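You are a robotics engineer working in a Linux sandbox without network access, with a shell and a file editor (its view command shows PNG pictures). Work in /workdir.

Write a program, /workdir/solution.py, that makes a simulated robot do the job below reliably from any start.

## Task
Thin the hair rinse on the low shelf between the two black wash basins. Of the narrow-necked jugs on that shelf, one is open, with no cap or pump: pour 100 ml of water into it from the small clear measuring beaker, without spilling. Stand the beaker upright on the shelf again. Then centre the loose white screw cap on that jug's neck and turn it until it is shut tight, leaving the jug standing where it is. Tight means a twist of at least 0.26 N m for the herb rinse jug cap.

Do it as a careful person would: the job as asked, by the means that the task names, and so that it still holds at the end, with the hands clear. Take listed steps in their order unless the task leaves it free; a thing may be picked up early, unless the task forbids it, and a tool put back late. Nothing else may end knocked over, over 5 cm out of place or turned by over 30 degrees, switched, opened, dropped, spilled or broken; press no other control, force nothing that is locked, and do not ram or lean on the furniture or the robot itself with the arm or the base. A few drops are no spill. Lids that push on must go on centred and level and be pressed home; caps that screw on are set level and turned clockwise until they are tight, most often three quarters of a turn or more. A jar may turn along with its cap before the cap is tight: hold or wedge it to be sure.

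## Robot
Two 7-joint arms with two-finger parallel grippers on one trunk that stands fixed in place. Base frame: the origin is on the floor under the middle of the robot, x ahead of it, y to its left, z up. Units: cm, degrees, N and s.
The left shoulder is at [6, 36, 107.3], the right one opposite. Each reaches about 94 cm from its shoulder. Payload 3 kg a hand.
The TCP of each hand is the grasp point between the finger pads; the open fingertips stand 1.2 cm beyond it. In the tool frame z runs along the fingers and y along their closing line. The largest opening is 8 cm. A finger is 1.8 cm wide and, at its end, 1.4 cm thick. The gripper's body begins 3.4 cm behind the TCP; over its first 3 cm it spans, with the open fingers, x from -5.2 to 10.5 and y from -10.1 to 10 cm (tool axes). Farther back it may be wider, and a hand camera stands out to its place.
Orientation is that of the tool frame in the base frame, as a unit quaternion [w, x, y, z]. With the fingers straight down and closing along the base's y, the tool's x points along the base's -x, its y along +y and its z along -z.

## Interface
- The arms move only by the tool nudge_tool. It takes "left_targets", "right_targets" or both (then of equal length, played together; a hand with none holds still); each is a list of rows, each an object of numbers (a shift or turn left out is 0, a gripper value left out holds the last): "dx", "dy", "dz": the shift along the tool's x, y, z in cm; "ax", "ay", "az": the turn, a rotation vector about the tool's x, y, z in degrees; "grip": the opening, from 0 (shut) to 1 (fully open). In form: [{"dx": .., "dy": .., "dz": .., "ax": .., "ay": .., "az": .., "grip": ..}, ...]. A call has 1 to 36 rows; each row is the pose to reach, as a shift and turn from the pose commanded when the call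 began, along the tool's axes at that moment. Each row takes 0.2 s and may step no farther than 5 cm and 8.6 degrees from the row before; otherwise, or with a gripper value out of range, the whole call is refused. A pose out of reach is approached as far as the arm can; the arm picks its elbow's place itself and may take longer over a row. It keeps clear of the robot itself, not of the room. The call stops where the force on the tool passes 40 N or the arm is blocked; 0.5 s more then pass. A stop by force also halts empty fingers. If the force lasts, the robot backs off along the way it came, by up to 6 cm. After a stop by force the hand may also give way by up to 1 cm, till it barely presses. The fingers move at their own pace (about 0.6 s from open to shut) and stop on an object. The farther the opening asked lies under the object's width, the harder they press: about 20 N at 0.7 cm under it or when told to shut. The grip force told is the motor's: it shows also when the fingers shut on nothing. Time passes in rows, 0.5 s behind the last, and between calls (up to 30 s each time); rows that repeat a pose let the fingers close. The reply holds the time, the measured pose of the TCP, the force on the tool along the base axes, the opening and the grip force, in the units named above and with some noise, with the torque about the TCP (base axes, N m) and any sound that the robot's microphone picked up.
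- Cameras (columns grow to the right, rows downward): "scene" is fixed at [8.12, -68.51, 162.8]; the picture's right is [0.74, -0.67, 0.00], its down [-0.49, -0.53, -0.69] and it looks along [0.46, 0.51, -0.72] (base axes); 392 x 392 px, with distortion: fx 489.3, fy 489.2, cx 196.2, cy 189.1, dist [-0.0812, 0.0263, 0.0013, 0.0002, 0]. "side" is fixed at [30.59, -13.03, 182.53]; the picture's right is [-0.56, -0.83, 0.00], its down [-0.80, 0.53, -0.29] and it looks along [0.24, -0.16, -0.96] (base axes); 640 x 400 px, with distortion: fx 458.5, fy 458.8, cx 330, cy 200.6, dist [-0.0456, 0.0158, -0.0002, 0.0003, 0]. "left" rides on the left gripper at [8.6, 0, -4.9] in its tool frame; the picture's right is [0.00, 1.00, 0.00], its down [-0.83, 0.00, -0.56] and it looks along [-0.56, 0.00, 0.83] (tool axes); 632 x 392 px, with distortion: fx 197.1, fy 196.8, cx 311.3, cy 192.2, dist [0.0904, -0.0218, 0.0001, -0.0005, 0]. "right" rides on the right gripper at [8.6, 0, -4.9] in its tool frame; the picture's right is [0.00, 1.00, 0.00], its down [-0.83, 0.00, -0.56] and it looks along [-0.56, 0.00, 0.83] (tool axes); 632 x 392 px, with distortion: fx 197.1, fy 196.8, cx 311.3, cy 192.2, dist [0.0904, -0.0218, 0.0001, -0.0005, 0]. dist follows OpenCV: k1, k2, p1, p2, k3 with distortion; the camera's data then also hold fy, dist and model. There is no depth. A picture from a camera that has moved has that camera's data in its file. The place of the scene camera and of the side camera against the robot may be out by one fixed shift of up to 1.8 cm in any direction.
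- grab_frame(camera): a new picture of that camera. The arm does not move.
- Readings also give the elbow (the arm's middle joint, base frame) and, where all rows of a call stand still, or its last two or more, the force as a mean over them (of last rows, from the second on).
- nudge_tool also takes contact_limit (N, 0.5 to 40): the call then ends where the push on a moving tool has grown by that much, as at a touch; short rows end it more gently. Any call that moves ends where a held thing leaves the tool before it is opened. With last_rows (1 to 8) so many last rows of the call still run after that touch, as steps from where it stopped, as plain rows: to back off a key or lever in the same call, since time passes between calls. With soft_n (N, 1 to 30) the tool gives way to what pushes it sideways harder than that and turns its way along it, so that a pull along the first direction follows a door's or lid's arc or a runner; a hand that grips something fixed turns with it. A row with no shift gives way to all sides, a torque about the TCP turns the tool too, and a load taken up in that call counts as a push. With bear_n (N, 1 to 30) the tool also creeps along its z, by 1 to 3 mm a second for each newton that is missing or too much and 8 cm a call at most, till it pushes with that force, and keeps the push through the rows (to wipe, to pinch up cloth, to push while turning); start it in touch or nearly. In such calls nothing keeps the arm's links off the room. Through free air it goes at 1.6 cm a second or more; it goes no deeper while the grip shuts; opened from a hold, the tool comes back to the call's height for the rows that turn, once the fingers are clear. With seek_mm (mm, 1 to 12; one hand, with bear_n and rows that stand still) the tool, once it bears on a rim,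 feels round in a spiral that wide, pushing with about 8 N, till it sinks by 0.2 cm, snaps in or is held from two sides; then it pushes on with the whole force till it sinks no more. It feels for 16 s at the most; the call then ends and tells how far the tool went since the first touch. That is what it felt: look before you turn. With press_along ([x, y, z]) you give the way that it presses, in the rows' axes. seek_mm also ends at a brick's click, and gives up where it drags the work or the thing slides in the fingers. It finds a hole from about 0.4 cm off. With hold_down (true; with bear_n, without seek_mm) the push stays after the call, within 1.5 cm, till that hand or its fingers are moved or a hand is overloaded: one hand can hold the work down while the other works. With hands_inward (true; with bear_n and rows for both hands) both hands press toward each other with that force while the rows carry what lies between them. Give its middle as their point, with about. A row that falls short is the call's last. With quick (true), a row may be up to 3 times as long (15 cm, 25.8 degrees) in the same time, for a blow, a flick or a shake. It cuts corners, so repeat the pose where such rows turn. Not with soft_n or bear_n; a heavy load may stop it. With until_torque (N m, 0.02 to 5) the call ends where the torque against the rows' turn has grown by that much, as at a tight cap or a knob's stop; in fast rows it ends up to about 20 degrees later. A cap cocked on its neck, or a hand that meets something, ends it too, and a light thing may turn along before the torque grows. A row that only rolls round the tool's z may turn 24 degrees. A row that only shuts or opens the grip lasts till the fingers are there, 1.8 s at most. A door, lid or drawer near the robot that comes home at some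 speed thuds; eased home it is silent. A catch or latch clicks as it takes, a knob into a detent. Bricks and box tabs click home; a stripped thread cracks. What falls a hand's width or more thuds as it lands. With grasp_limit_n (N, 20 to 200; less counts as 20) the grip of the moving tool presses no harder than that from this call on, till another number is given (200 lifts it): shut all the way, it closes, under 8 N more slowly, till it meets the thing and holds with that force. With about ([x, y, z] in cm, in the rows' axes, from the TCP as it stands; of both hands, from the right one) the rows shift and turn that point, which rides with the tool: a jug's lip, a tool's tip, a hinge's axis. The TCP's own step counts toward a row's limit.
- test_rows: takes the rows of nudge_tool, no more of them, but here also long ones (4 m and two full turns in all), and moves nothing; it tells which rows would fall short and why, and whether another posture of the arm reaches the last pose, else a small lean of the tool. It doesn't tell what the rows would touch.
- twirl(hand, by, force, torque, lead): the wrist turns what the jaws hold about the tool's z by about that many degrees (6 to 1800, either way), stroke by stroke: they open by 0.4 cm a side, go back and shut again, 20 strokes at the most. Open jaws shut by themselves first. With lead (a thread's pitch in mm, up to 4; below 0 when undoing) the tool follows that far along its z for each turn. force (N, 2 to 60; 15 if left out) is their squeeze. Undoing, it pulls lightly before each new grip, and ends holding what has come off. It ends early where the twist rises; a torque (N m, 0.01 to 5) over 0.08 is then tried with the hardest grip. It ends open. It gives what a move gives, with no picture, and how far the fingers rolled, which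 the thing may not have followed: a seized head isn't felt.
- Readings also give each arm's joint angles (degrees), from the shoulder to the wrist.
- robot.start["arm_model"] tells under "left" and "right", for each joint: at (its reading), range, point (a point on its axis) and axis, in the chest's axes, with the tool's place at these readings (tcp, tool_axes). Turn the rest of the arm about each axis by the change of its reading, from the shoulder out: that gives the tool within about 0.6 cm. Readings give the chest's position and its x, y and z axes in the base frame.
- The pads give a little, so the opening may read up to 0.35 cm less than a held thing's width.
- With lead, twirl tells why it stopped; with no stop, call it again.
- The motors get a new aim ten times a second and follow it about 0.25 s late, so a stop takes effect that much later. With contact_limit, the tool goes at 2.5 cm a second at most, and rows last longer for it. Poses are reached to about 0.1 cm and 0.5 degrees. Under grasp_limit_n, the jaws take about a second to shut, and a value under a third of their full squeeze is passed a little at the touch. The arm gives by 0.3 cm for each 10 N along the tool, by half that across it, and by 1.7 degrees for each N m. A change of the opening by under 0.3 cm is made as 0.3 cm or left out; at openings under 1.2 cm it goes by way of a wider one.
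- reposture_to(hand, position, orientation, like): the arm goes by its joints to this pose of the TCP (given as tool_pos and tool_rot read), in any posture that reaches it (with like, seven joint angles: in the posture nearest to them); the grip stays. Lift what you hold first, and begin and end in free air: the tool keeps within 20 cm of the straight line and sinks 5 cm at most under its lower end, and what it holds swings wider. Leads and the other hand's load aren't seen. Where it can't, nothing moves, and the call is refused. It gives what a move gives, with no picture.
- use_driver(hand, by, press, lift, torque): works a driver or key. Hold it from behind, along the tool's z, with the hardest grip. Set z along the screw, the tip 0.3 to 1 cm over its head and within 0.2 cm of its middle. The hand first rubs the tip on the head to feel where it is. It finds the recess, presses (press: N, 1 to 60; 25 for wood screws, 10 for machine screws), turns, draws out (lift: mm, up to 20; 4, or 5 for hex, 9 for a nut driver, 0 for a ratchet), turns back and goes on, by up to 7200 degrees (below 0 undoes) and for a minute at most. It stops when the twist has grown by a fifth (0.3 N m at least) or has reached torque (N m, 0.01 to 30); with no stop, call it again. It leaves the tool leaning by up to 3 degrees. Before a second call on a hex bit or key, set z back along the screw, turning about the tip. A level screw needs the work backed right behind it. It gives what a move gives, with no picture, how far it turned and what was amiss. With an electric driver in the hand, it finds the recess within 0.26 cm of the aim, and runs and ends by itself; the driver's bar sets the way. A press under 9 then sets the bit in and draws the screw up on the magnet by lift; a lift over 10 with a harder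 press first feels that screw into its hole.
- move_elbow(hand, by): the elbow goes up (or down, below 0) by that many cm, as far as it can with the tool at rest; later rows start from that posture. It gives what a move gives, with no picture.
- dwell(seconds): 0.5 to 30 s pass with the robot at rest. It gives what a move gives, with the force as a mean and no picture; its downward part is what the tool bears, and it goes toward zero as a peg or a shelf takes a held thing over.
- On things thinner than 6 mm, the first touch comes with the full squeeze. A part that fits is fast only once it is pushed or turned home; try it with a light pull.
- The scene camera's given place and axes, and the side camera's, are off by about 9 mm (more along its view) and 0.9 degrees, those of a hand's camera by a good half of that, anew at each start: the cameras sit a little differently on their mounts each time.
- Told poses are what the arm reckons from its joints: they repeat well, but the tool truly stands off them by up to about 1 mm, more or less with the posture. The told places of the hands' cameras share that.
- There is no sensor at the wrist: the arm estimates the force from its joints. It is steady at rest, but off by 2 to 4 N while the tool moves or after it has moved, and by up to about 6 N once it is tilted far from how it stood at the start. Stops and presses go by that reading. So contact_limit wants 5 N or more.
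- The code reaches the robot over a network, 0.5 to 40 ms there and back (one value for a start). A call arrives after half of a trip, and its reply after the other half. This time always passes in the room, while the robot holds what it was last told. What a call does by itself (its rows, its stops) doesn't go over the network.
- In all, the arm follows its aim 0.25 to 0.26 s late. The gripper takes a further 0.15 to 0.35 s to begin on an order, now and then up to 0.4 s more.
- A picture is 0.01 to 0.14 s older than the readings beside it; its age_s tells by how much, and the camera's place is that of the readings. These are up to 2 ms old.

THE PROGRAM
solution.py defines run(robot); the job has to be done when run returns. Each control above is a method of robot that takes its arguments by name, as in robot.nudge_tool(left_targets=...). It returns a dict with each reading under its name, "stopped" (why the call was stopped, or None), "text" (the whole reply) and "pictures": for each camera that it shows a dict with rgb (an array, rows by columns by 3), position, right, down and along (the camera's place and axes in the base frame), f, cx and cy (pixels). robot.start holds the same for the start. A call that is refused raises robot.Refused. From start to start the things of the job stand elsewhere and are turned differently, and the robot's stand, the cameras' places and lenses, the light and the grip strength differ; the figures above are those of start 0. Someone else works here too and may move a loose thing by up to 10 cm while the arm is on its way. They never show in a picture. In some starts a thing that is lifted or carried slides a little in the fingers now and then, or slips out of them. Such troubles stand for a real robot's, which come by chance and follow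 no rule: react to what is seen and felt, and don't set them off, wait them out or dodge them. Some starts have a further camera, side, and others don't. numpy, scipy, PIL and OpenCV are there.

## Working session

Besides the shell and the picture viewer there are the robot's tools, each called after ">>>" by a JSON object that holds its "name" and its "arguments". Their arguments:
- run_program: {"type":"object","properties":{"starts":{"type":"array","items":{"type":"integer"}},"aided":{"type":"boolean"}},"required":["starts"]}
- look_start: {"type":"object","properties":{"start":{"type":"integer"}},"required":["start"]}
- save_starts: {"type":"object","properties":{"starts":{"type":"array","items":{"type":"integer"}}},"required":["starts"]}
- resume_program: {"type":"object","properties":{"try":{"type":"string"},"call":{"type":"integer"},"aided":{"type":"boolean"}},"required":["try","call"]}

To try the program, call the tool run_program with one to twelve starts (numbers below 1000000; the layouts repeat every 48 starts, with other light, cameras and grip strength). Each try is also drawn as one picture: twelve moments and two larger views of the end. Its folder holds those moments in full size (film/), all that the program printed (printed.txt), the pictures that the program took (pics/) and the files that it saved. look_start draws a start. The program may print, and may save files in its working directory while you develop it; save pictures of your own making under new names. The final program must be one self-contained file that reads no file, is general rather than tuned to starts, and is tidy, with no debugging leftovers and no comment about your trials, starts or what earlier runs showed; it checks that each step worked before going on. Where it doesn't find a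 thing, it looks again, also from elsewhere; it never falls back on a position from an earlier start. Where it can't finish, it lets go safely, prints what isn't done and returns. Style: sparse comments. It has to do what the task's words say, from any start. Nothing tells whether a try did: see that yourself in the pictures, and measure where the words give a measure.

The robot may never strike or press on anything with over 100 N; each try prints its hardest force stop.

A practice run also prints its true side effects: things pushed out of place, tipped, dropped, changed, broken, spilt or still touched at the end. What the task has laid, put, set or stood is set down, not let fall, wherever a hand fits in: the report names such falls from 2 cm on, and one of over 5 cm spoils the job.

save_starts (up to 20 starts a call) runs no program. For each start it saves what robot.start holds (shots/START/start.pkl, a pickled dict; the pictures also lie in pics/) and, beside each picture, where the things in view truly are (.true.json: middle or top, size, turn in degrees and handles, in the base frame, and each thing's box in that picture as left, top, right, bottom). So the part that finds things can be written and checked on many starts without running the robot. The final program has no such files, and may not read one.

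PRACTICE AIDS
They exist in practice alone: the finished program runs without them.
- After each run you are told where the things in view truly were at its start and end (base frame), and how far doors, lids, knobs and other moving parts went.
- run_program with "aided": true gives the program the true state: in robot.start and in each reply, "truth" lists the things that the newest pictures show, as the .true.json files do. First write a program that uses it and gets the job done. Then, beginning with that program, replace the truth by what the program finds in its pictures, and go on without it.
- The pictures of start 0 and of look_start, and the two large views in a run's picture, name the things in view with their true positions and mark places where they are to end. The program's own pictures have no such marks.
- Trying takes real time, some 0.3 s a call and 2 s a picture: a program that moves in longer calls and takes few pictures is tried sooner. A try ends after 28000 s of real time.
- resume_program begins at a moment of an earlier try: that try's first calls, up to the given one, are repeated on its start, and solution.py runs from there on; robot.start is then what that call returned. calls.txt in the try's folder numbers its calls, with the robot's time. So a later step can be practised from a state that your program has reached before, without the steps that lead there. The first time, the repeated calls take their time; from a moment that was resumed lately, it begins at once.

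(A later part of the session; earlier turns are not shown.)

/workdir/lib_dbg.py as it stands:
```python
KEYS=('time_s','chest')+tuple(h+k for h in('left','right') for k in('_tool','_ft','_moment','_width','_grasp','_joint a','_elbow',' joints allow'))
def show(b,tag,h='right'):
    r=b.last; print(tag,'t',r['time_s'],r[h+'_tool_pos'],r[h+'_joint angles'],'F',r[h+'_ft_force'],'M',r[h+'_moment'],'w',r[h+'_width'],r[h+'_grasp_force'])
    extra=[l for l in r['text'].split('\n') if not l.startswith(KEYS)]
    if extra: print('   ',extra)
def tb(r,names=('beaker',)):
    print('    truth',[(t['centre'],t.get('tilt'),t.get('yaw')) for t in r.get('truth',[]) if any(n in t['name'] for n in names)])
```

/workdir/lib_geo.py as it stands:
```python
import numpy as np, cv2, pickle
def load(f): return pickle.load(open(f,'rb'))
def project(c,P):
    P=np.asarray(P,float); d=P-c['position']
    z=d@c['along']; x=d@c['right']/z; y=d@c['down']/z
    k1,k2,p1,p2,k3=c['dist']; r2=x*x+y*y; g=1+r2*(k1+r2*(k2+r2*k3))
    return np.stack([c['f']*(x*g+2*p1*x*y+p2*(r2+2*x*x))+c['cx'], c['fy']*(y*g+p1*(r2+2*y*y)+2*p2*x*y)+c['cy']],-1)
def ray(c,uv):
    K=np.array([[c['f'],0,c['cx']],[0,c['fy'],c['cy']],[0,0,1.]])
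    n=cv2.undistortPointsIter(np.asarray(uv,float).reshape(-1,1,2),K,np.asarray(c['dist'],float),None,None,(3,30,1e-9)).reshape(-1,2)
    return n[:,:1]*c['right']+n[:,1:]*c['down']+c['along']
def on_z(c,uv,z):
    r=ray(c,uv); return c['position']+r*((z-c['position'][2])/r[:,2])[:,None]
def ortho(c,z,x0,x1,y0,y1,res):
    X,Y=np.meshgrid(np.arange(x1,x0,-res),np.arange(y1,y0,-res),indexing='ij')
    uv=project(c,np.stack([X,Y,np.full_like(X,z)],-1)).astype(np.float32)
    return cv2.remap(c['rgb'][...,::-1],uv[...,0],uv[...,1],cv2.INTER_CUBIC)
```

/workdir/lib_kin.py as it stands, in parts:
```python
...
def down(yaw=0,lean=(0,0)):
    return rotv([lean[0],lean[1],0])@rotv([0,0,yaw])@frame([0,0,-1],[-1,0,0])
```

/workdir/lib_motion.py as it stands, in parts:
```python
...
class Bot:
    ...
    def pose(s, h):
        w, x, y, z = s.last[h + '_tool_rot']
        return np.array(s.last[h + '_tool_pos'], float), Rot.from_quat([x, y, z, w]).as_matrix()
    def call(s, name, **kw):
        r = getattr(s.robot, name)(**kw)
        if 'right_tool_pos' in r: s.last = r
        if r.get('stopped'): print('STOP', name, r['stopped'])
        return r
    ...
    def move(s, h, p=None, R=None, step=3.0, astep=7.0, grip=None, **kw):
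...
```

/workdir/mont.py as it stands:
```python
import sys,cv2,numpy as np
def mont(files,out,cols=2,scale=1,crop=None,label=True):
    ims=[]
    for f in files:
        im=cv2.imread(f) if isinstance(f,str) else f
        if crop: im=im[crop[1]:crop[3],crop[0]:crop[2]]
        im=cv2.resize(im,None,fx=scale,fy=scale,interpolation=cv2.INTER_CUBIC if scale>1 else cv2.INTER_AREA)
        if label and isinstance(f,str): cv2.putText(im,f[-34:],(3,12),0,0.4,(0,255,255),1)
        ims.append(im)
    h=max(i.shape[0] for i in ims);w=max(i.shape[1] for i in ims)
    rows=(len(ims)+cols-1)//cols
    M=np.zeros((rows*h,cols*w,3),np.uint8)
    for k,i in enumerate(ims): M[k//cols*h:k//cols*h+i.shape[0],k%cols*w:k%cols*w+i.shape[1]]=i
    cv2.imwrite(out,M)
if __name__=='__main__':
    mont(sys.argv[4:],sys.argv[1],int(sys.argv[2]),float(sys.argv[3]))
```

View /workdir/v/a.png

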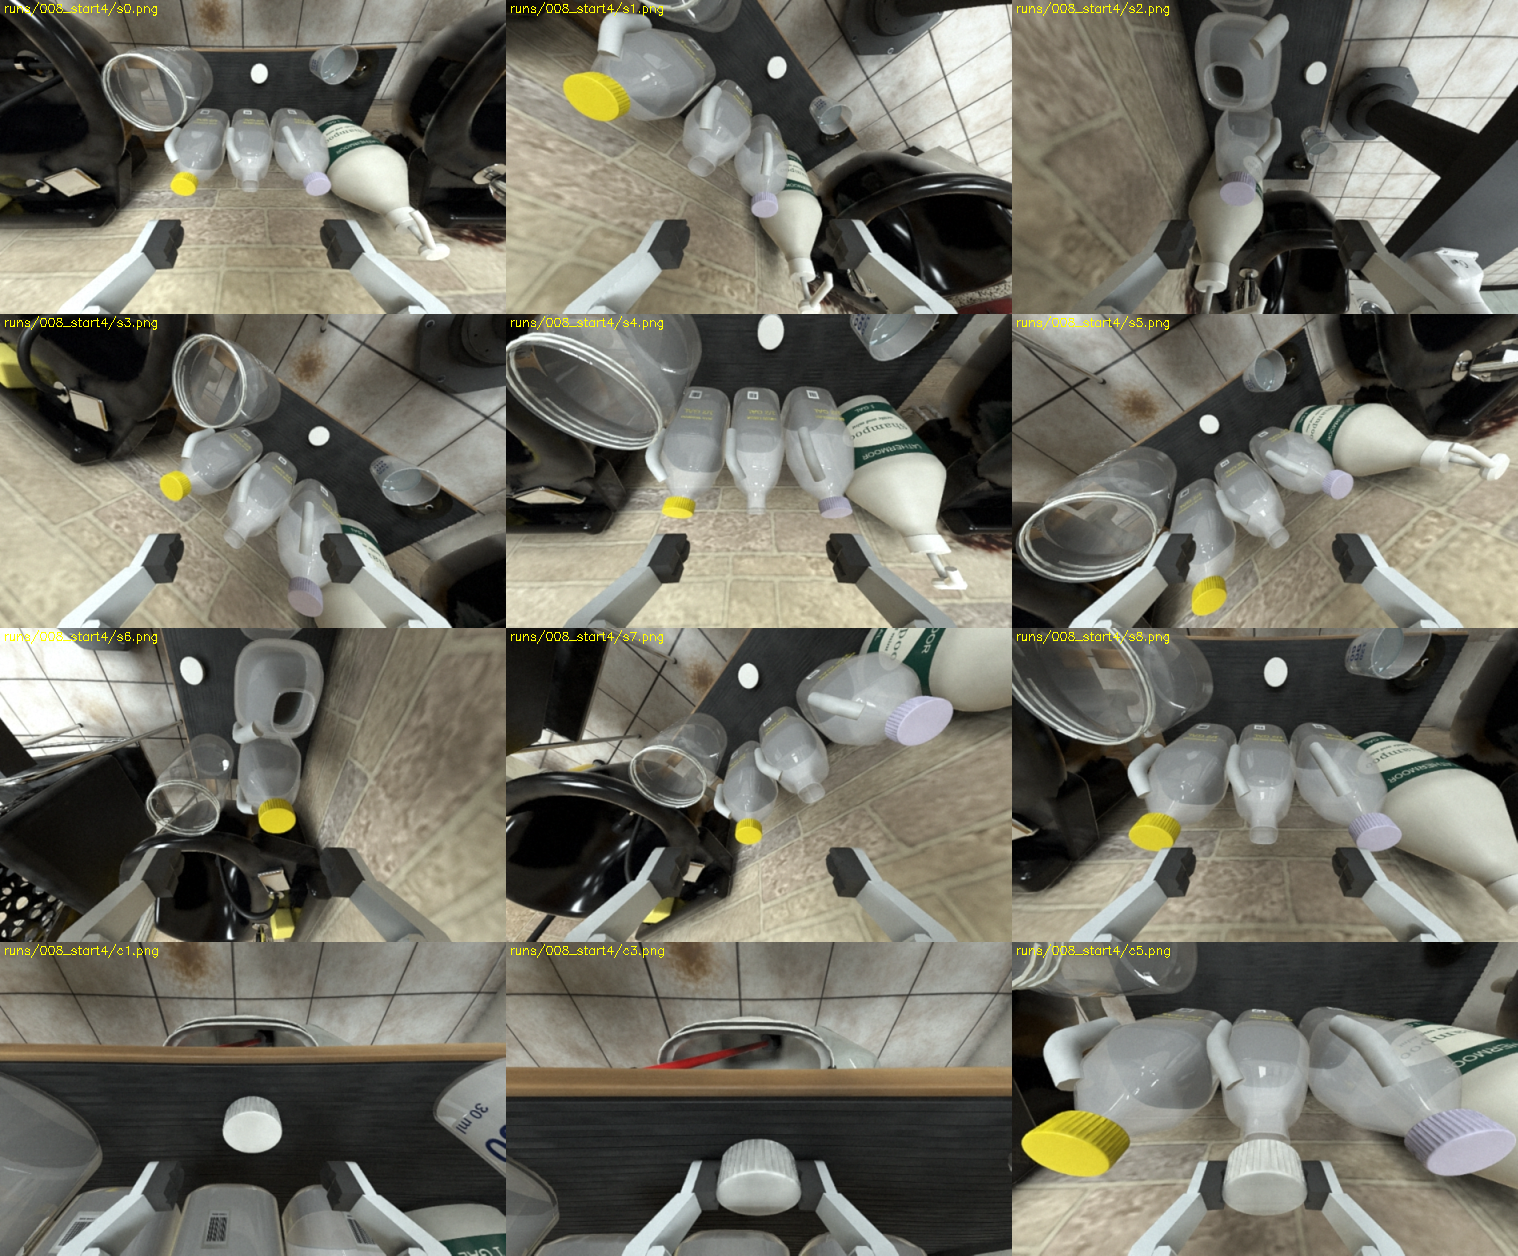

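```bash
cd /workdir; tail -8 runs/008_start4/calls.txt; cat > ex5.py <<'E'
def st(b,tag):
    r=b.last; t=b.robot.grab_frame(camera='right')['truth']; T={x['name']:x for x in t}
    j=T.get('herb rinse jug',{}); c=T.get('herb rinse jug cap',{})
    p,R=b.pose('right')
    print(tag,'t',r['time_s'],p,'yaw %.1f'%np.degrees(np.arctan2(-R[1,0],-R[0,0])),'F',r['right_ft_force'],'Mz',r['right_moment'][2],'w',r['right_width'],r['right_grasp_force'],'jug',j.get('centre'),j.get('yaw'),'cap',c.get('centre'),c.get('yaw'))
def run(robot):
    b = Bot(robot)
    for s in range(5):
        b.call('nudge_tool',right_targets=[{'grip':.7}]*2)
        b.move('right',None,down(40),astep=20)
        b.call('nudge_tool',right_targets=[{'grip':0}]*2)
        b.call('nudge_tool',right_targets=[{}]*5,bear_n=25); st(b,'bear')
        for k in range(1 if s<2 else 4):
            n=20 if s<2 else 10; a=4 if s<2 else 2
            r=b.call('nudge_tool',right_targets=[{'az':a*(i+1)} for i in range(n)],bear_n=25,until_torque=.4); st(b,'turn')
            if r['stopped']: show(b,'end'); return
E
cat lib_motion.py lib_kin.py lib_dbg.py ex5.py > solution.py
```

```text
42 51.2 s nudge_tool
43 51.2 s grab_frame
44 55.1 s nudge_tool
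45 55.1 s grab_frame
46 56.7 s nudge_tool
47 56.7 s grab_frame
48 108.2 s twirl
49 108.2 s grab_frame
```

>>> {"name": "resume_program", "arguments": {"try": "runs/008_start4", "call": 45, "aided": true}}

```text
start 4: the program ran to its end; ended at 86 s after 21 calls; force stops 0; side effects: rinse jug is still touched; rinse jug/cap is still touched; picture: runs/009_start4/film.png
truly, at the start (base frame, cm): measuring beaker middle [55.7, -13.7, 70.5], turned 2.0 degrees; herb rinse jug middle [72.4, -31.5, 78.9], turned -94.0 degrees; shampoo shelf top [68.0, -27.0, 65.5], turned -90.0 degrees; shampoo pump middle [75.2, -6.9, 100.0], slid to -0.0 (shut 0.0, open 1.8); left bowl tap knob middle [72.5, 12.2, 93.0], turned to 0.0 degrees (shut 0.0, open 90.0); detangler jug cap middle [72.5, -19.5, 91.7], turned -98.0 degrees; blue shampoo jug cap middle [72.5, -43.1, 91.7], turned -94.0 degrees; yellow scrub sponge middle [80.5, -27.8, 124.8]; frosted mixing jar middle [58.8, -47.2, 76.5], turned -90.0 degrees
truly, at the end (base frame, cm): measuring beaker middle [55.7, -13.7, 70.5], turned 2.0 degrees; herb rinse jug middle [72.5, -31.4, 78.9], turned -93.0 degrees; shampoo shelf top [68.0, -27.0, 65.5], turned -90.0 degrees; herb rinse jug cap middle [72.6, -31.3, 91.9], turned 114.0 degrees; detangler jug cap middle [72.5, -19.5, 91.7], turned -98.0 degrees; blue shampoo jug cap middle [72.5, -43.1, 91.7], turned -94.0 degrees; detangler jug middle [72.4, -19.6, 78.9], turned -98.0 degrees; blue shampoo jug middle [72.4, -43.2, 78.9], turned -94.0 degrees; shampoo pump middle [75.2, -6.9, 100.0], slid to -0.0 (shut 0.0, open 1.8); frosted mixing jar middle [58.8, -47.2, 76.5], turned -90.0 degrees; shampoo pump jug middle [76.8, -5.6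, 81.1], turned -52.0 degrees; yellow scrub sponge middle [80.5, -27.8, 124.8]; drain hair strainer middle [57.3, -4.4, 67.2], turned -90.0 degrees; left bowl tap knob middle [72.5, 12.2, 93.0], turned to 0.0 degrees (shut 0.0, open 90.0); left spray hose middle [63.1, 37.0, 80.7]; right spray hose middle [63.1, -73.5, 80.7]
truly, parts that move: shampoo pump slides from 0 (shut) to 18 (open) mm: -0 at the start, -0 to -0 on the way, -0 at the end; left bowl tap knob turns from 0 (shut) to 90 (open) degrees: 0 at the start, 0 to 0 on the way, 0 at the end
bear t 60.6 [ 72.59 -31.4   92.61] yaw 40.0 F [-5.2, -0.8, 25.5] Mz -0.02 w 4.06 32.2 jug [72.4, -31.5, 78.9] -94.0 cap [72.6, -31.4, 92.0] -90.0
turn t 66.3 [ 72.66 -31.44  92.51] yaw -39.9 F [-6.4, 0.6, 25.1] Mz -0.09 w 4.1 31.8 jug [72.5, -31.5, 78.9] -94.0 cap [72.6, -31.4, 92.0] -169.0
bear t 73.2 [ 72.66 -31.39  91.1 ] yaw 39.7 F [-5.2, -0.2, 24.0] Mz 0.1 w 4.06 32.2 jug [72.5, -31.5, 78.9] -94.0 cap [72.6, -31.4, 92.0] -169.0
turn t 77.7 [ 72.6  -31.38  90.98] yaw -39.9 F [-6.2, 0.0, 23.2] Mz -0.05 w 4.06 32.3 jug [72.4, -31.5, 78.9] -95.0 cap [72.6, -31.4, 91.9] 112.0
bear t 84.5 [ 72.7  -31.31  90.81] yaw 40.2 F [-2.9, -1.8, 24.3] Mz 0.02 w 4.13 31.6 jug [72.5, -31.5, 78.9] -93.0 cap [72.5, -31.4, 91.9] 114.0
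STOP nudge_tool stopped in row 3 (right hand): the torque grew by the amount asked; the commanded pose is now the measured one
turn t 85.5 [ 72.75 -31.24  90.85] yaw 39.2 F [0.4, -0.9, 4.2] Mz -0.18 w 4.1 29.9 jug [72.5, -31.4, 78.9] -93.0 cap [72.6, -31.3, 91.9] 114.0
end t 85.5 [72.75, -31.24, 90.85] [-6.6, 31.7, 12.1, 99.2, -7.9, 49.5, -30.4] F [0.4, -0.9, 4.2] M [-0.06, -0.04, -0.18] w 4.1 29.9
    ['stopped in row 3 (right hand): the torque grew by the amount asked; the commanded pose is now the measured one']
```

```bash
cd /workdir; ls runs/009_start4/pics/*.png | tail -7; python3 -c "
from mont import mont
import glob
mont(sorted(glob.glob('runs/009_start4/pics/*right.png'))[-6:],'v/a.png',6,1.2,crop=(210,170,420,392))
"
cat > ex5.py <<'E'
def st(b,tag):
    M=[];F=[]
    for i in range(4):
        r=b.call('dwell',seconds=.5); M.append(r['right_moment'][2]); F.append(r['right_mean force'][2])
    t=b.robot.grab_frame(camera='right')['truth']; T={x['name']:x for x in t}
    j=T.get('herb rinse jug',{}); c=T.get('herb rinse jug cap',{})
    p,R=b.pose('right')
    print(tag,p[2],'yaw %.1f'%np.degrees(np.arctan2(-R[1,0],-R[0,0])),'Fz %.1f'%np.mean(F),'Mz %.2f sd %.2f'%(np.mean(M),np.std(M)),'w',r['right_width'],'jug',j.get('yaw'),'cap',c.get('centre'),c.get('yaw'))
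def run(robot):
    b = Bot(robot); P=b.pose('right')[0]
    def regrip(yaw,z):
        b.call('nudge_tool',right_targets=[{'grip':.7}]*2)
        b.move('right',[P[0],P[1],z],down(yaw),astep=8)
        b.call('nudge_tool',right_targets=[{'grip':0}]*2)
    z=92.5
    for s in range(3):
        regrip(40,z); st(b,'grip')
        z-=.08; b.move('right',[P[0],P[1],z-.15],down(-40),astep=4); st(b,'turn')
    regrip(40,z); st(b,'grip')
    for k in range(1,7):
        b.call('nudge_tool',right_targets=[{'az':a} for a in (2,4,6,8)]); st(b,'free')
    for dz in (.3,.6,.9):
        regrip(40,z); st(b,'grip')
        b.call('nudge_tool',right_targets=[{'dz':dz/2},{'dz':dz}]); st(b,'press')
        for k in range(1,4):
            b.call('nudge_tool',right_targets=[{'az':a} for a in (1.5,3,4.5,6)]); st(b,'pressed')
E
cat lib_motion.py lib_kin.py lib_dbg.py ex5.py > solution.py
```

```text
runs/009_start4/pics/054_right.png
runs/009_start4/pics/060_right.png
runs/009_start4/pics/063_right.png
runs/009_start4/pics/069_right.png
runs/009_start4/pics/072_right.png
runs/009_start4/pics/078_right.png
runs/009_start4/pics/080_right.png
```

View /workdir/v/a.png

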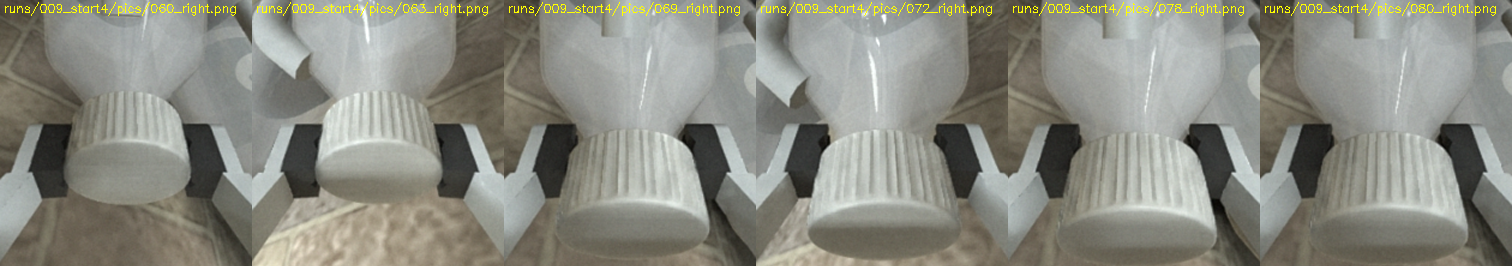

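>>> {"name": "resume_program", "arguments": {"try": "runs/008_start4", "call": 45, "aided": true}}

```text
start 4: the program ran to its end; ended at 241 s after 182 calls; force stops 0; side effects: rinse jug/cap is still touched; picture: runs/010_start4/film.png
truly, at the start (base frame, cm): measuring beaker middle [55.7, -13.7, 70.5], turned 2.0 degrees; herb rinse jug middle [72.4, -31.5, 78.9], turned -94.0 degrees; shampoo shelf top [68.0, -27.0, 65.5], turned -90.0 degrees; shampoo pump middle [75.2, -6.9, 100.0], slid to -0.0 (shut 0.0, open 1.8); left bowl tap knob middle [72.5, 12.2, 93.0], turned to 0.0 degrees (shut 0.0, open 90.0); detangler jug cap middle [72.5, -19.5, 91.7], turned -98.0 degrees; blue shampoo jug cap middle [72.5, -43.1, 91.7], turned -94.0 degrees; yellow scrub sponge middle [80.5, -27.8, 124.8]; frosted mixing jar middle [58.8, -47.2, 76.5], turned -90.0 degrees
truly, at the end (base frame, cm): measuring beaker middle [55.7, -13.7, 70.5], turned 2.0 degrees; herb rinse jug middle [72.5, -31.2, 78.9], turned -159.0 degrees; shampoo shelf top [68.0, -27.0, 65.5], turned -90.0 degrees; herb rinse jug cap middle [72.6, -31.3, 91.7], turned -65.0 degrees; detangler jug cap middle [72.5, -19.5, 91.7], turned -98.0 degrees; blue shampoo jug cap middle [72.5, -43.1, 91.7], turned -94.0 degrees; detangler jug middle [72.4, -19.6, 78.9], turned -98.0 degrees; blue shampoo jug middle [72.4, -43.2, 78.9], turned -94.0 degrees; shampoo pump middle [75.2, -6.9, 100.0], slid to -0.0 (shut 0.0, open 1.8); frosted mixing jar middle [58.8, -47.2, 76.5], turned -90.0 degrees; shampoo pump jug middle [76.8, -5.6, 81.1], turned -52.0 degrees; yellow scrub sponge middle [80.5, -27.8, 124.8]; drain hair strainer middle [57.3, -4.4, 67.2], turned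 -90.0 degrees; left bowl tap knob middle [72.5, 12.2, 93.0], turned to 0.0 degrees (shut 0.0, open 90.0); left spray hose middle [63.1, 37.0, 80.7]; right spray hose middle [63.1, -73.5, 80.7]
truly, parts that move: shampoo pump slides from 0 (shut) to 18 (open) mm: -0 at the start, -0 to -0 on the way, -0 at the end; left bowl tap knob turns from 0 (shut) to 90 (open) degrees: 0 at the start, 0 to 0 on the way, 0 at the end
5, -31.4, 92.0] -90.0
turn 92.44 yaw -40.0 Fz 6.6 Mz -0.05 sd 0.01 w 4.06 jug -94.0 cap [72.5, -31.4, 91.9] -169.0
grip 92.28 yaw 39.9 Fz 1.1 Mz -0.12 sd 0.00 w 4.1 jug -94.0 cap [72.5, -31.4, 91.9] -169.0
turn 92.22 yaw -39.8 Fz 4.1 Mz 0.07 sd 0.02 w 4.1 jug -94.0 cap [72.5, -31.4, 91.9] 112.0
grip 92.18 yaw 39.9 Fz 1.0 Mz -0.04 sd 0.01 w 4.13 jug -94.0 cap [72.5, -31.4, 91.9] 112.0
turn 92.11 yaw -40.0 Fz 1.3 Mz 0.01 sd 0.01 w 4.13 jug -94.0 cap [72.5, -31.4, 91.8] 32.0
grip 92.32 yaw 40.0 Fz 1.6 Mz -0.12 sd 0.00 w 4.13 jug -94.0 cap [72.5, -31.4, 91.8] 32.0
free 92.31 yaw 32.3 Fz 0.8 Mz 0.16 sd 0.00 w 4.13 jug -94.0 cap [72.5, -31.4, 91.8] 24.0
free 92.27 yaw 24.0 Fz 1.1 Mz 0.07 sd 0.02 w 4.13 jug -96.0 cap [72.4, -31.5, 91.7] 16.0
free 92.27 yaw 16.1 Fz 0.1 Mz -0.11 sd 0.01 w 4.13 jug -101.0 cap [72.4, -31.4, 91.8] 8.0
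free 92.27 yaw 7.9 Fz -0.4 Mz 0.02 sd 0.01 w 4.13 jug -106.0 cap [72.4, -31.3, 91.7] 0.0
free 92.27 yaw -0.1 Fz 0.2 Mz 0.06 sd 0.01 w 4.13 jug -114.0 cap [72.3, -31.4, 91.7] -8.0
free 92.28 yaw -8.0 Fz -0.1 Mz 0.20 sd 0.01 w 4.13 jug -121.0 cap [72.4, -31.4, 91.8] -16.0
grip 92.22 yaw 40.0 Fz 0.1 Mz 0.15 sd 0.01 w 4.1 jug -121.0 cap [72.4, -31.5, 91.7] -16.0
press 92.22 yaw 40.0 Fz 5.4 Mz 0.15 sd 0.00 w 4.1 jug -121.0 cap [72.4, -31.5, 91.7] -16.0
pressed 92.19 yaw 34.2 Fz 4.3 Mz 0.41 sd 0.04 w 4.1 jug -126.0 cap [72.5, -31.5, 91.7] -21.0
pressed 92.18 yaw 28.0 Fz 3.9 Mz 0.21 sd 0.02 w 4.1 jug -130.0 cap [72.4, -31.6, 91.7] -27.0
pressed 92.18 yaw 22.3 Fz 3.8 Mz 0.21 sd 0.02 w 4.1 jug -133.0 cap [72.4, -31.5, 91.7] -33.0
grip 92.19 yaw 40.2 Fz 0.1 Mz 0.12 sd 0.01 w 4.1 jug -134.0 cap [72.4, -31.5, 91.7] -33.0
press 92.22 yaw 40.1 Fz 10.0 Mz 0.14 sd 0.03 w 4.1 jug -134.0 cap [72.4, -31.5, 91.7] -34.0
pressed 92.18 yaw 34.3 Fz 10.3 Mz 0.15 sd 0.09 w 4.1 jug -135.0 cap [72.4, -31.4, 91.7] -38.0
pressed 92.19 yaw 28.7 Fz 9.6 Mz 0.39 sd 0.04 w 4.1 jug -138.0 cap [72.6, -31.4, 91.7] -44.0
pressed 92.17 yaw 22.6 Fz 6.9 Mz 0.20 sd 0.03 w 4.1 jug -145.0 cap [72.5, -31.5, 91.7] -50.0
grip 91.71 yaw 39.5 Fz -1.0 Mz -0.05 sd 0.02 w 4.17 jug -144.0 cap [72.4, -31.3, 91.8] -50.0
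press 91.65 yaw 39.3 Fz 14.4 Mz -0.10 sd 0.07 w 4.17 jug -144.0 cap [72.5, -31.5, 91.7] -50.0
pressed 91.69 yaw 33.7 Fz 13.7 Mz 0.12 sd 0.05 w 4.17 jug -150.0 cap [72.4, -31.1, 91.7] -55.0
pressed 91.67 yaw 27.4 Fz 11.0 Mz 0.06 sd 0.04 w 4.17 jug -155.0 cap [72.6, -31.1, 91.7] -61.0
pressed 91.65 yaw 22.0 Fz 11.8 Mz 0.39 sd 0.08 w 4.13 jug -159.0 cap [72.6, -31.3, 91.7] -65.0
```

```bash
cd /workdir; cat > ex5.py <<'E'
def st(b,tag):
    r=b.last; T={x['name']:x for x in r['truth']}
    j=T.get('herb rinse jug',{}); c=T.get('herb rinse jug cap',{})
    p,R=b.pose('right')
    print(tag,p[2],'%.1f'%np.degrees(np.arctan2(-R[1,0],-R[0,0])),'F',r['right_ft_force'],'Mz',r['right_moment'][2],'jug',j.get('yaw'),'rel',(c['yaw']-j['yaw']-4)%360-360,c['centre'][:2])
def run(robot):
    b = Bot(robot); P=b.pose('right')[0]; robot.grab_frame(camera='right')
    def regrip(yaw,z):
        b.call('nudge_tool',right_targets=[{'grip':.7}]*4)
        b.move('right',[P[0],P[1],z],down(yaw),astep=8); b.move('right',[P[0],P[1],z],down(yaw),astep=8)
        b.call('nudge_tool',right_targets=[{'grip':0}]*2)
    z=92.45
    for s in range(3):
        regrip(40,z)
        z-=.08; b.move('right',[P[0],P[1],z-.1],down(-37),astep=4)
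    regrip(45,z); st(b,'grip')
    b.call('nudge_tool',right_targets=[{}]*8,bear_n=29); st(b,'press')
    for k in range(28):
        b.call('nudge_tool',right_targets=[{'az':a} for a in (1.5,3)],bear_n=29); st(b,'')
E
cat lib_motion.py lib_kin.py lib_dbg.py ex5.py > solution.py
```

```text
(no output)
```

>>> {"name": "resume_program", "arguments": {"try": "runs/008_start4", "call": 45, "aided": true}}

```text
start 4: the program ran to its end; ended at 125 s after 49 calls; force stops 0; side effects: rinse jug/cap is still touched; picture: runs/011_start4/film.png
truly, at the start (base frame, cm): measuring beaker middle [55.7, -13.7, 70.5], turned 2.0 degrees; herb rinse jug middle [72.4, -31.5, 78.9], turned -94.0 degrees; shampoo shelf top [68.0, -27.0, 65.5], turned -90.0 degrees; shampoo pump middle [75.2, -6.9, 100.0], slid to -0.0 (shut 0.0, open 1.8); left bowl tap knob middle [72.5, 12.2, 93.0], turned to 0.0 degrees (shut 0.0, open 90.0); detangler jug cap middle [72.5, -19.5, 91.7], turned -98.0 degrees; blue shampoo jug cap middle [72.5, -43.1, 91.7], turned -94.0 degrees; yellow scrub sponge middle [80.5, -27.8, 124.8]; frosted mixing jar middle [58.8, -47.2, 76.5], turned -90.0 degrees
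truly, at the end (base frame, cm): measuring beaker middle [55.7, -13.7, 70.5], turned 2.0 degrees; herb rinse jug middle [72.7, -31.4, 78.9], turned -130.0 degrees; shampoo shelf top [68.0, -27.0, 65.5], turned -90.0 degrees; herb rinse jug cap middle [72.8, -31.4, 91.7], turned -36.0 degrees; blue shampoo jug cap middle [72.5, -43.1, 91.7], turned -94.0 degrees; detangler jug cap middle [72.5, -19.5, 91.7], turned -98.0 degrees; detangler jug middle [72.4, -19.6, 78.9], turned -98.0 degrees; blue shampoo jug middle [72.4, -43.2, 78.9], turned -94.0 degrees; shampoo pump middle [75.2, -6.9, 100.0], slid to -0.0 (shut 0.0, open 1.8); frosted mixing jar middle [58.8, -47.2, 76.5], turned -90.0 degrees; shampoo pump jug middle [76.8, -5.6, 81.1], turned -52.0 degrees; yellow scrub sponge middle [80.5, -27.8, 124.8]; drain hair strainer middle [57.3, -4.4, 67.2], turned -90.0 degrees; left bowl tap knob middle [72.5, 12.2, 93.0], turned to 0.0 degrees (shut 0.0, open 90.0); left spray hose middle [63.1, 37.0, 80.7]; right spray hose middle [63.1, -73.5, 80.7]
truly, parts that move: shampoo pump slides from 0 (shut) to 18 (open) mm: -0 at the start, -0 to -0 on the way, -0 at the end; left bowl tap knob turns from 0 (shut) to 90 (open) degrees: 0 at the start, 0 to 0 on the way, 0 at the end
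grip 92.17 44.9 F [-0.5, 1.0, 1.5] Mz 0.02 jug -94.0 rel -229.0 [72.5, -31.4]
press 92.2 44.9 F [-7.5, -0.9, 28.8] Mz 0.03 jug -94.0 rel -229.0 [72.6, -31.4]
 92.2 41.8 F [-6.9, -1.9, 29.3] Mz 0.19 jug -94.0 rel -232.0 [72.6, -31.4]
 92.2 39.0 F [-7.7, -1.9, 28.5] Mz 0.13 jug -94.0 rel -235.0 [72.6, -31.4]
 92.2 36.0 F [-7.2, -0.3, 28.0] Mz 0.0 jug -94.0 rel -238.0 [72.6, -31.4]
 92.19 33.0 F [-6.8, -1.8, 30.2] Mz 0.09 jug -94.0 rel -241.0 [72.6, -31.4]
 92.18 30.3 F [-7.3, -2.7, 28.6] Mz 0.03 jug -94.0 rel -244.0 [72.6, -31.4]
 92.18 27.2 F [-6.0, -1.4, 28.6] Mz 0.11 jug -95.0 rel -246.0 [72.6, -31.4]
 92.18 24.2 F [-6.8, -0.3, 29.7] Mz 0.06 jug -95.0 rel -249.0 [72.6, -31.4]
 92.18 21.2 F [-6.6, -0.9, 28.5] Mz 0.19 jug -95.0 rel -252.0 [72.7, -31.4]
 92.17 18.6 F [-6.4, 1.0, 26.7] Mz 0.31 jug -95.0 rel -254.0 [72.6, -31.3]
 92.17 15.5 F [-6.1, 1.1, 28.6] Mz 0.14 jug -96.0 rel -256.0 [72.6, -31.3]
 92.15 12.6 F [-5.8, 1.4, 29.2] Mz 0.18 jug -97.0 rel -258.0 [72.6, -31.2]
 92.15 9.6 F [-4.0, 4.1, 28.5] Mz 0.39 jug -99.0 rel -259.0 [72.7, -31.1]
 92.11 6.9 F [-3.4, 6.1, 28.3] Mz 0.4 jug -100.0 rel -260.0 [72.7, -31.0]
 92.09 3.7 F [-2.5, 6.8, 29.0] Mz 0.34 jug -101.0 rel -262.0 [72.8, -31.0]
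 92.09 1.0 F [-1.9, 5.3, 29.3] Mz 0.3 jug -101.0 rel -265.0 [72.8, -31.0]
 92.09 -2.1 F [-1.8, 6.0, 30.6] Mz 0.38 jug -101.0 rel -267.0 [72.8, -31.0]
 92.08 -5.3 F [0.4, 6.2, 27.8] Mz 0.38 jug -102.0 rel -270.0 [72.8, -31.0]
 92.13 -7.8 F [4.2, 3.7, 28.1] Mz 0.61 jug -104.0 rel -270.0 [73.0, -31.2]
 92.11 -10.4 F [4.0, 1.6, 30.0] Mz 0.84 jug -106.0 rel -270.0 [73.0, -31.3]
 92.11 -14.0 F [3.0, -1.6, 28.7] Mz 0.48 jug -109.0 rel -270.0 [72.9, -31.5]
 92.11 -16.2 F [0.9, -3.0, 29.2] Mz 1.08 jug -110.0 rel -271.0 [72.9, -31.5]
 92.11 -18.8 F [0.8, -1.6, 27.7] Mz 1.28 jug -113.0 rel -270.0 [72.8, -31.5]
 92.11 -21.8 F [-0.7, -1.4, 29.7] Mz 1.08 jug -116.0 rel -270.0 [72.8, -31.4]
 92.1 -25.1 F [-0.7, -0.2, 28.5] Mz 1.19 jug -119.0 rel -270.0 [72.8, -31.4]
 92.1 -28.9 F [-0.8, -0.9, 29.2] Mz 0.76 jug -122.0 rel -270.0 [72.8, -31.4]
 92.1 -30.4 F [-0.5, 0.0, 28.6] Mz 1.44 jug -123.0 rel -271.0 [72.8, -31.4]
 92.1 -33.5 F [-0.4, -0.7, 30.0] Mz 1.24 jug -126.0 rel -271.0 [72.9, -31.4]
 92.1 -37.5 F [-0.5, -1.8, 29.6] Mz 0.83 jug -130.0 rel -270.0 [72.8, -31.4]
```

```bash
cd /workdir; cat > cal0.py <<'E'
import numpy as np, cv2, time, itertools
from scipy.optimize import least_squares
from scipy.spatial.transform import Rotation as Rot
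from lib_geo import *
def axes(c): return np.column_stack([c['right'],c['down'],c['along']])
def norm_pts(c,uv):
    K=np.array([[c['f'],0,c['cx']],[0,c['fy'],c['cy']],[0,0,1.]])
    n=cv2.undistortPointsIter(np.asarray(uv,float).reshape(-1,1,2),K,np.asarray(c['dist'],float),None,None,(3,30,1e-9)).reshape(-1,2)
    return np.c_[n,np.ones(len(n))]
def feats(c):
    g=cv2.cvtColor(c['rgb'],cv2.COLOR_RGB2GRAY)
    g=cv2.createCLAHE(2.0,(6,4)).apply(g)
    k,d=cv2.SIFT_create(2500,contrastThreshold=0.015,enable_precise_upscale=True).detectAndCompute(g,None)
    d=np.sqrt(d/d.sum(1,keepdims=True))
    return norm_pts(c,[p.pt for p in k]),d
def fixed(c,x):
    c=dict(c); A=axes(c); c['position']=c['position']+A@x[:3]
    A=A@Rot.from_rotvec(np.radians(x[3:6])).as_matrix(); c['right'],c['down'],c['along']=A.T; return c
def samp(Pa,Aa,Pb,Ab,a,b):
    t=Pb-Pa; E=Aa.T@np.array([[0,-t[2],t[1]],[t[2],0,-t[0]],[-t[1],t[0],0]])@Ab
    la=b@E.T; lb=a@E
    return (a*la).sum(1)/np.sqrt((la[:,:2]**2).sum(1)+(lb[:,:2]**2).sum(1))
def calibrate(V,per_view=True,verbose=False):
    F=[feats(c) for c in V]; M=[]
    for i,j in itertools.combinations(range(len(V)),2):
        S=F[i][1]@F[j][1].T; n=S.argmax(1); top=np.sort(S,1)[:,-2:]
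        ok=((2-2*top[:,1])<0.8**2*(2-2*top[:,0]))&(S.argmax(0)[n]==np.arange(len(n)))
        a,b=F[i][0][ok],F[j][0][n[ok]]
        e=samp(V[i]['position'],axes(V[i]),V[j]['position'],axes(V[j]),a,b)*197
        k=(np.abs(e)<8)&(np.linalg.norm(a-b,axis=1)>.02)
        if k.sum()>8: M.append((i,j,a[k],b[k]))
    def res(x):
        C=[fixed(c,x[:6]+(x[6+6*i:12+6*i] if len(x)>6 else 0)) for i,c in enumerate(V)]; A=[axes(c) for c in C]
        return np.concatenate([samp(C[i]['position'],A[i],C[j]['position'],A[j],a,b)*197 for i,j,a,b in M])
    x=np.zeros(6)
    for sc in (2,.5): x=least_squares(lambda x:np.r_[res(x),x/2],x,loss='cauchy',f_scale=sc).x
    e=res(x); 
    if verbose: print('n',len(e),'inl',(abs(e)<1).sum(),'mad',np.median(abs(e)).round(2),x.round(2))
    if per_view:
        w=np.tile([1/.02]*3+[1/.03]*3,len(V))*.5
        def f(x):
            e=res(x); return np.r_[np.sign(e)*np.sqrt(.25*np.log1p(e*e/.25)+1e-12),x[6:]*w]
        s=least_squares(f,np.r_[x,np.zeros(6*len(V))]); x=s.x; e=res(x)
        if verbose: print('  per view mad',np.median(abs(e)).round(2),x[:6].round(2),'sd',(np.sqrt(np.diag(np.linalg.inv(s.jac.T@s.jac)))[:6]*.5).round(2),'view rms',x[6:].reshape(-1,6).std(0).round(3))
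    return x[:6]
if __name__=='__main__':
    d='runs/008_start4/'
    V=[load(d+f's{i}.pkl') for i in range(9)]
    for sub in (range(9),[0,1,3,4,5,7],[0,1,4,7,8],[0,3,4,5],[0,1,2,6,7,8]):
        t=time.time(); x=calibrate([V[i] for i in sub],verbose=True); print(list(sub),round(time.time()-t,1))
    x=calibrate(V); np.save('cal4.npy',x)
    from mont import mont
    ims=[]
    for c in V:
        c=fixed(c,x); i=np.hstack([ortho(c,92.3,69.5,75.5,-34.45,-28.45,0.03),ortho(c,67.3,55,61,-32,-26,0.03)])
        cv2.drawMarker(i,(100,100),(0,0,255)); cv2.circle(i,(300,100),70,(0,0,255)); ims.append(i)
    mont(ims,'v/a.png',3)
    V=[load(f'runs/004_start0/a{i}.pkl') for i in range(6)]+[load(f'runs/005_start0/b{i}.pkl') for i in range(3)]
    np.save('cal0.npy',calibrate(V,verbose=True))
E
python3 cal0.py
```

```text
n 5045 inl 4686 mad 0.19 [-0.14 -0.36  0.58  0.09  0.08 -0.02]
  per view mad 0.18 [-0.12 -0.36  0.57  0.09  0.08 -0.03] sd [0.01 0.02 0.04 0.02 0.03 0.04] view rms [0.007 0.009 0.011 0.015 0.006 0.011]
[0, 1, 2, 3, 4, 5, 6, 7, 8] 6.5
n 2983 inl 2789 mad 0.18 [-0.13 -0.37  0.59  0.08  0.07 -0.02]
  per view mad 0.17 [-0.11 -0.35  0.6   0.1   0.07 -0.05] sd [0.02 0.03 0.05 0.03 0.03 0.06] view rms [0.007 0.007 0.012 0.006 0.007 0.011]
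[0, 1, 3, 4, 5, 7] 2.6
n 1819 inl 1691 mad 0.19 [-0.17 -0.42  0.6   0.03  0.13 -0.03]
  per view mad 0.17 [-0.15 -0.41  0.6   0.05  0.11 -0.09] sd [0.03 0.05 0.09 0.04 0.07 0.1 ] view rms [0.007 0.007 0.002 0.017 0.008 0.01 ]
[0, 1, 4, 7, 8] 1.9
n 1551 inl 1448 mad 0.19 [-0.13 -0.33  0.64  0.1   0.08  0.03]
  per view mad 0.17 [-0.12 -0.32  0.69  0.1   0.05 -0.1 ] sd [0.03 0.04 0.1  0.05 0.04 0.1 ] view rms [0.006 0.003 0.01  0.008 0.006 0.012]
[0, 3, 4, 5] 1.3
n 1543 inl 1426 mad 0.19 [-0.14 -0.04  0.07  0.07  0.09 -0.07]
  per view mad 0.18 [-0.13 -0.05  0.07  0.08  0.06  0.01] sd [0.03 2.11 3.11 0.03 0.1  0.14] view rms [0.004 0.008 0.006 0.015 0.009 0.01 ]
[0, 1, 2, 6, 7, 8] 3.2
n 1549 inl 1303 mad 0.28 [ 0.23 -0.28  0.5   0.33 -0.39  0.07]
  per view mad 0.22 [ 0.23 -0.25  0.54  0.37 -0.38  0.11] sd [0.02 0.02 0.11 0.03 0.03 0.08] view rms [0.012 0.011 0.014 0.022 0.021 0.012]
```

View /workdir/v/a.png

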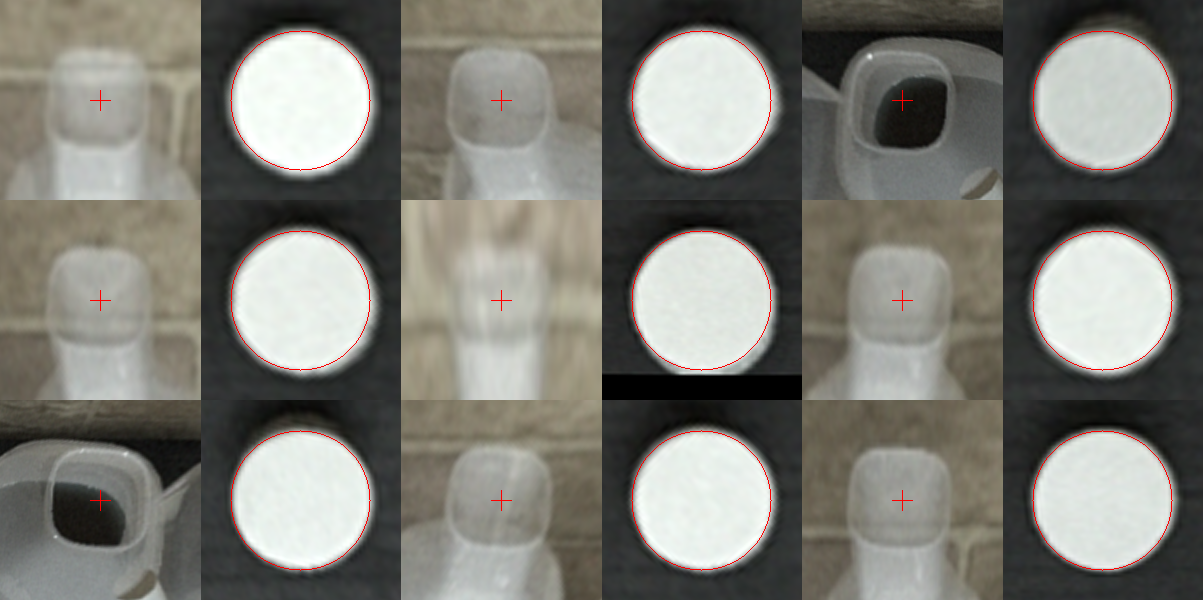

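```bash
cd /workdir; cat > t2.py <<'E'
from cal0 import *
from mont import mont
from scipy.ndimage import map_coordinates
x=np.load('cal0.npy')
fs=['004_start0/a2','004_start0/a3','004_start0/a4','004_start0/a5','005_start0/b0','005_start0/b1','005_start0/b2','005_start0/b3']
V=[fixed(load('runs/'+f+'.pkl'),x) for f in fs]
B=np.array([51.5,-20.0]); th=np.linspace(0,2*np.pi,120,endpoint=False)
def circ(r,z,c=B): return np.c_[c[0]+r*np.cos(th),c[1]+r*np.sin(th),0*th+z]
ims=[]
for c in V:
    uv=project(c,np.r_[circ(3.5,76),circ(3,65)]); lo=uv.min(0); hi=uv.max(0); m=(lo+hi)/2; S=380/(hi-lo).max()/1.05
    A=np.array([[S,0,190-S*m[0]],[0,S,190-S*m[1]]]); im=cv2.warpAffine(c['rgb'][...,::-1],A,(380,380),flags=cv2.INTER_CUBIC)
    for r,z,col in ((3.25,75.5,(0,0,255)),(2.5,65.5,(0,255,0)),(2.8,71.3,(255,0,255))):
        for p in project(c,circ(r,z))[::3]@A[:,:2].T+A[:,2]: cv2.circle(im,(int(round(p[0])),int(round(p[1]))),1,col,-1)
    ims.append(im)
mont(ims,'v/a.png',4)
E
python3 t2.py
```

```text
(no output)
```

View /workdir/v/a.png

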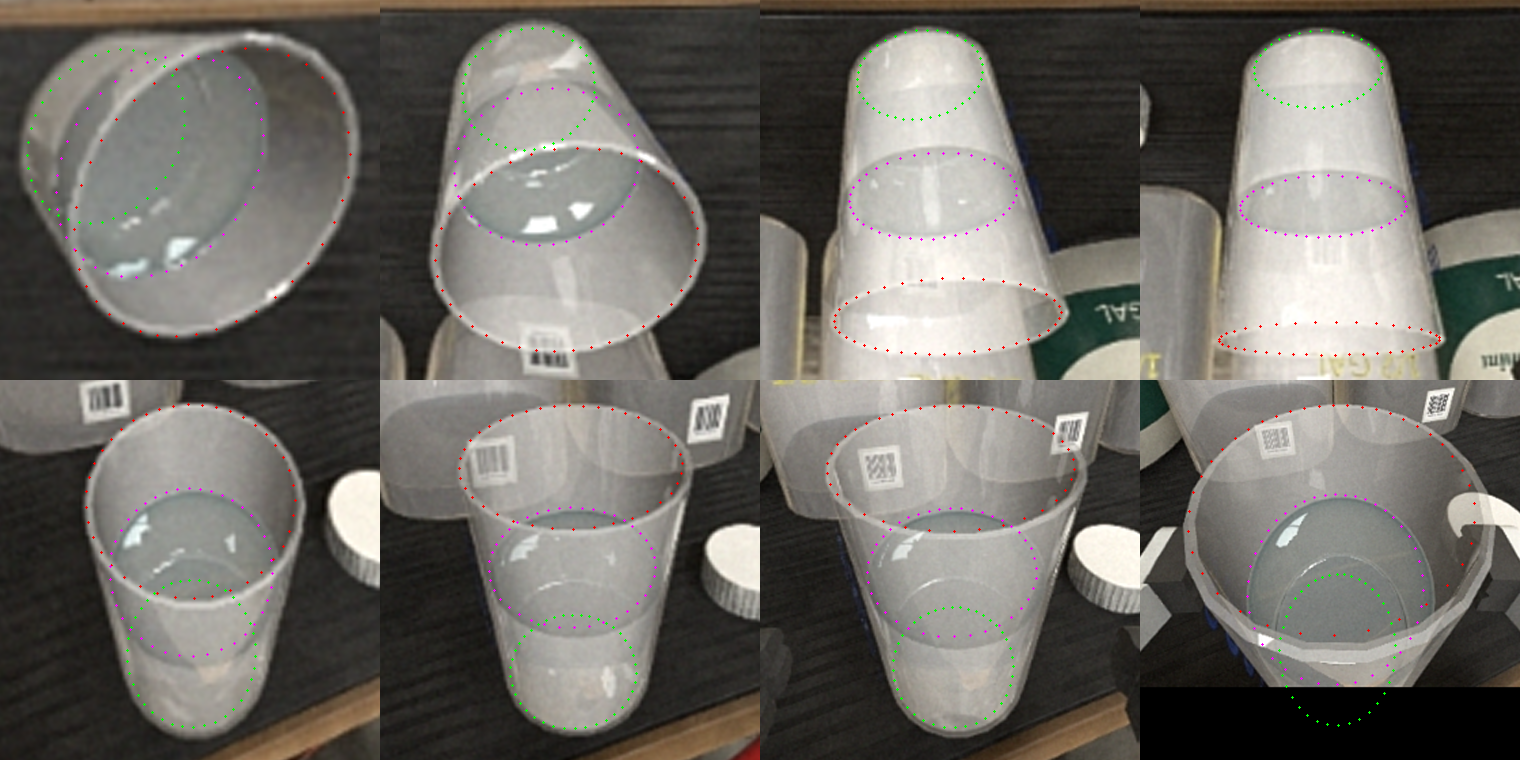

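```bash
cd /workdir; cat > t3.py <<'E'
from cal0 import *
from mont import mont
x=np.load('cal0.npy')
fs=['004_start0/a3','005_start0/b0','005_start0/b2','005_start0/b3']
V=[fixed(load('runs/'+f+'.pkl'),x) for f in fs]
B=np.array([51.5,-20.0]); ims=[]
for z,rs in ((75.5,(3.3,3.5)),(71.15,(2.95,)),(65.5,(2.7,))):
  for c in V:
    im=ortho(c,z,B[0]-3.8,B[0]+3.8,B[1]-3.8,B[1]+3.8,0.02)
    for r in rs:
        for t in np.linspace(0,2*np.pi,36,endpoint=False): cv2.circle(im,(int(round(190+50*r*np.cos(t))),int(round(190+50*r*np.sin(t)))),1,(0,0,255),-1)
    ims.append(im)
mont(ims,'v/a.png',4)
E
python3 t3.py
```

```text
(no output)
```

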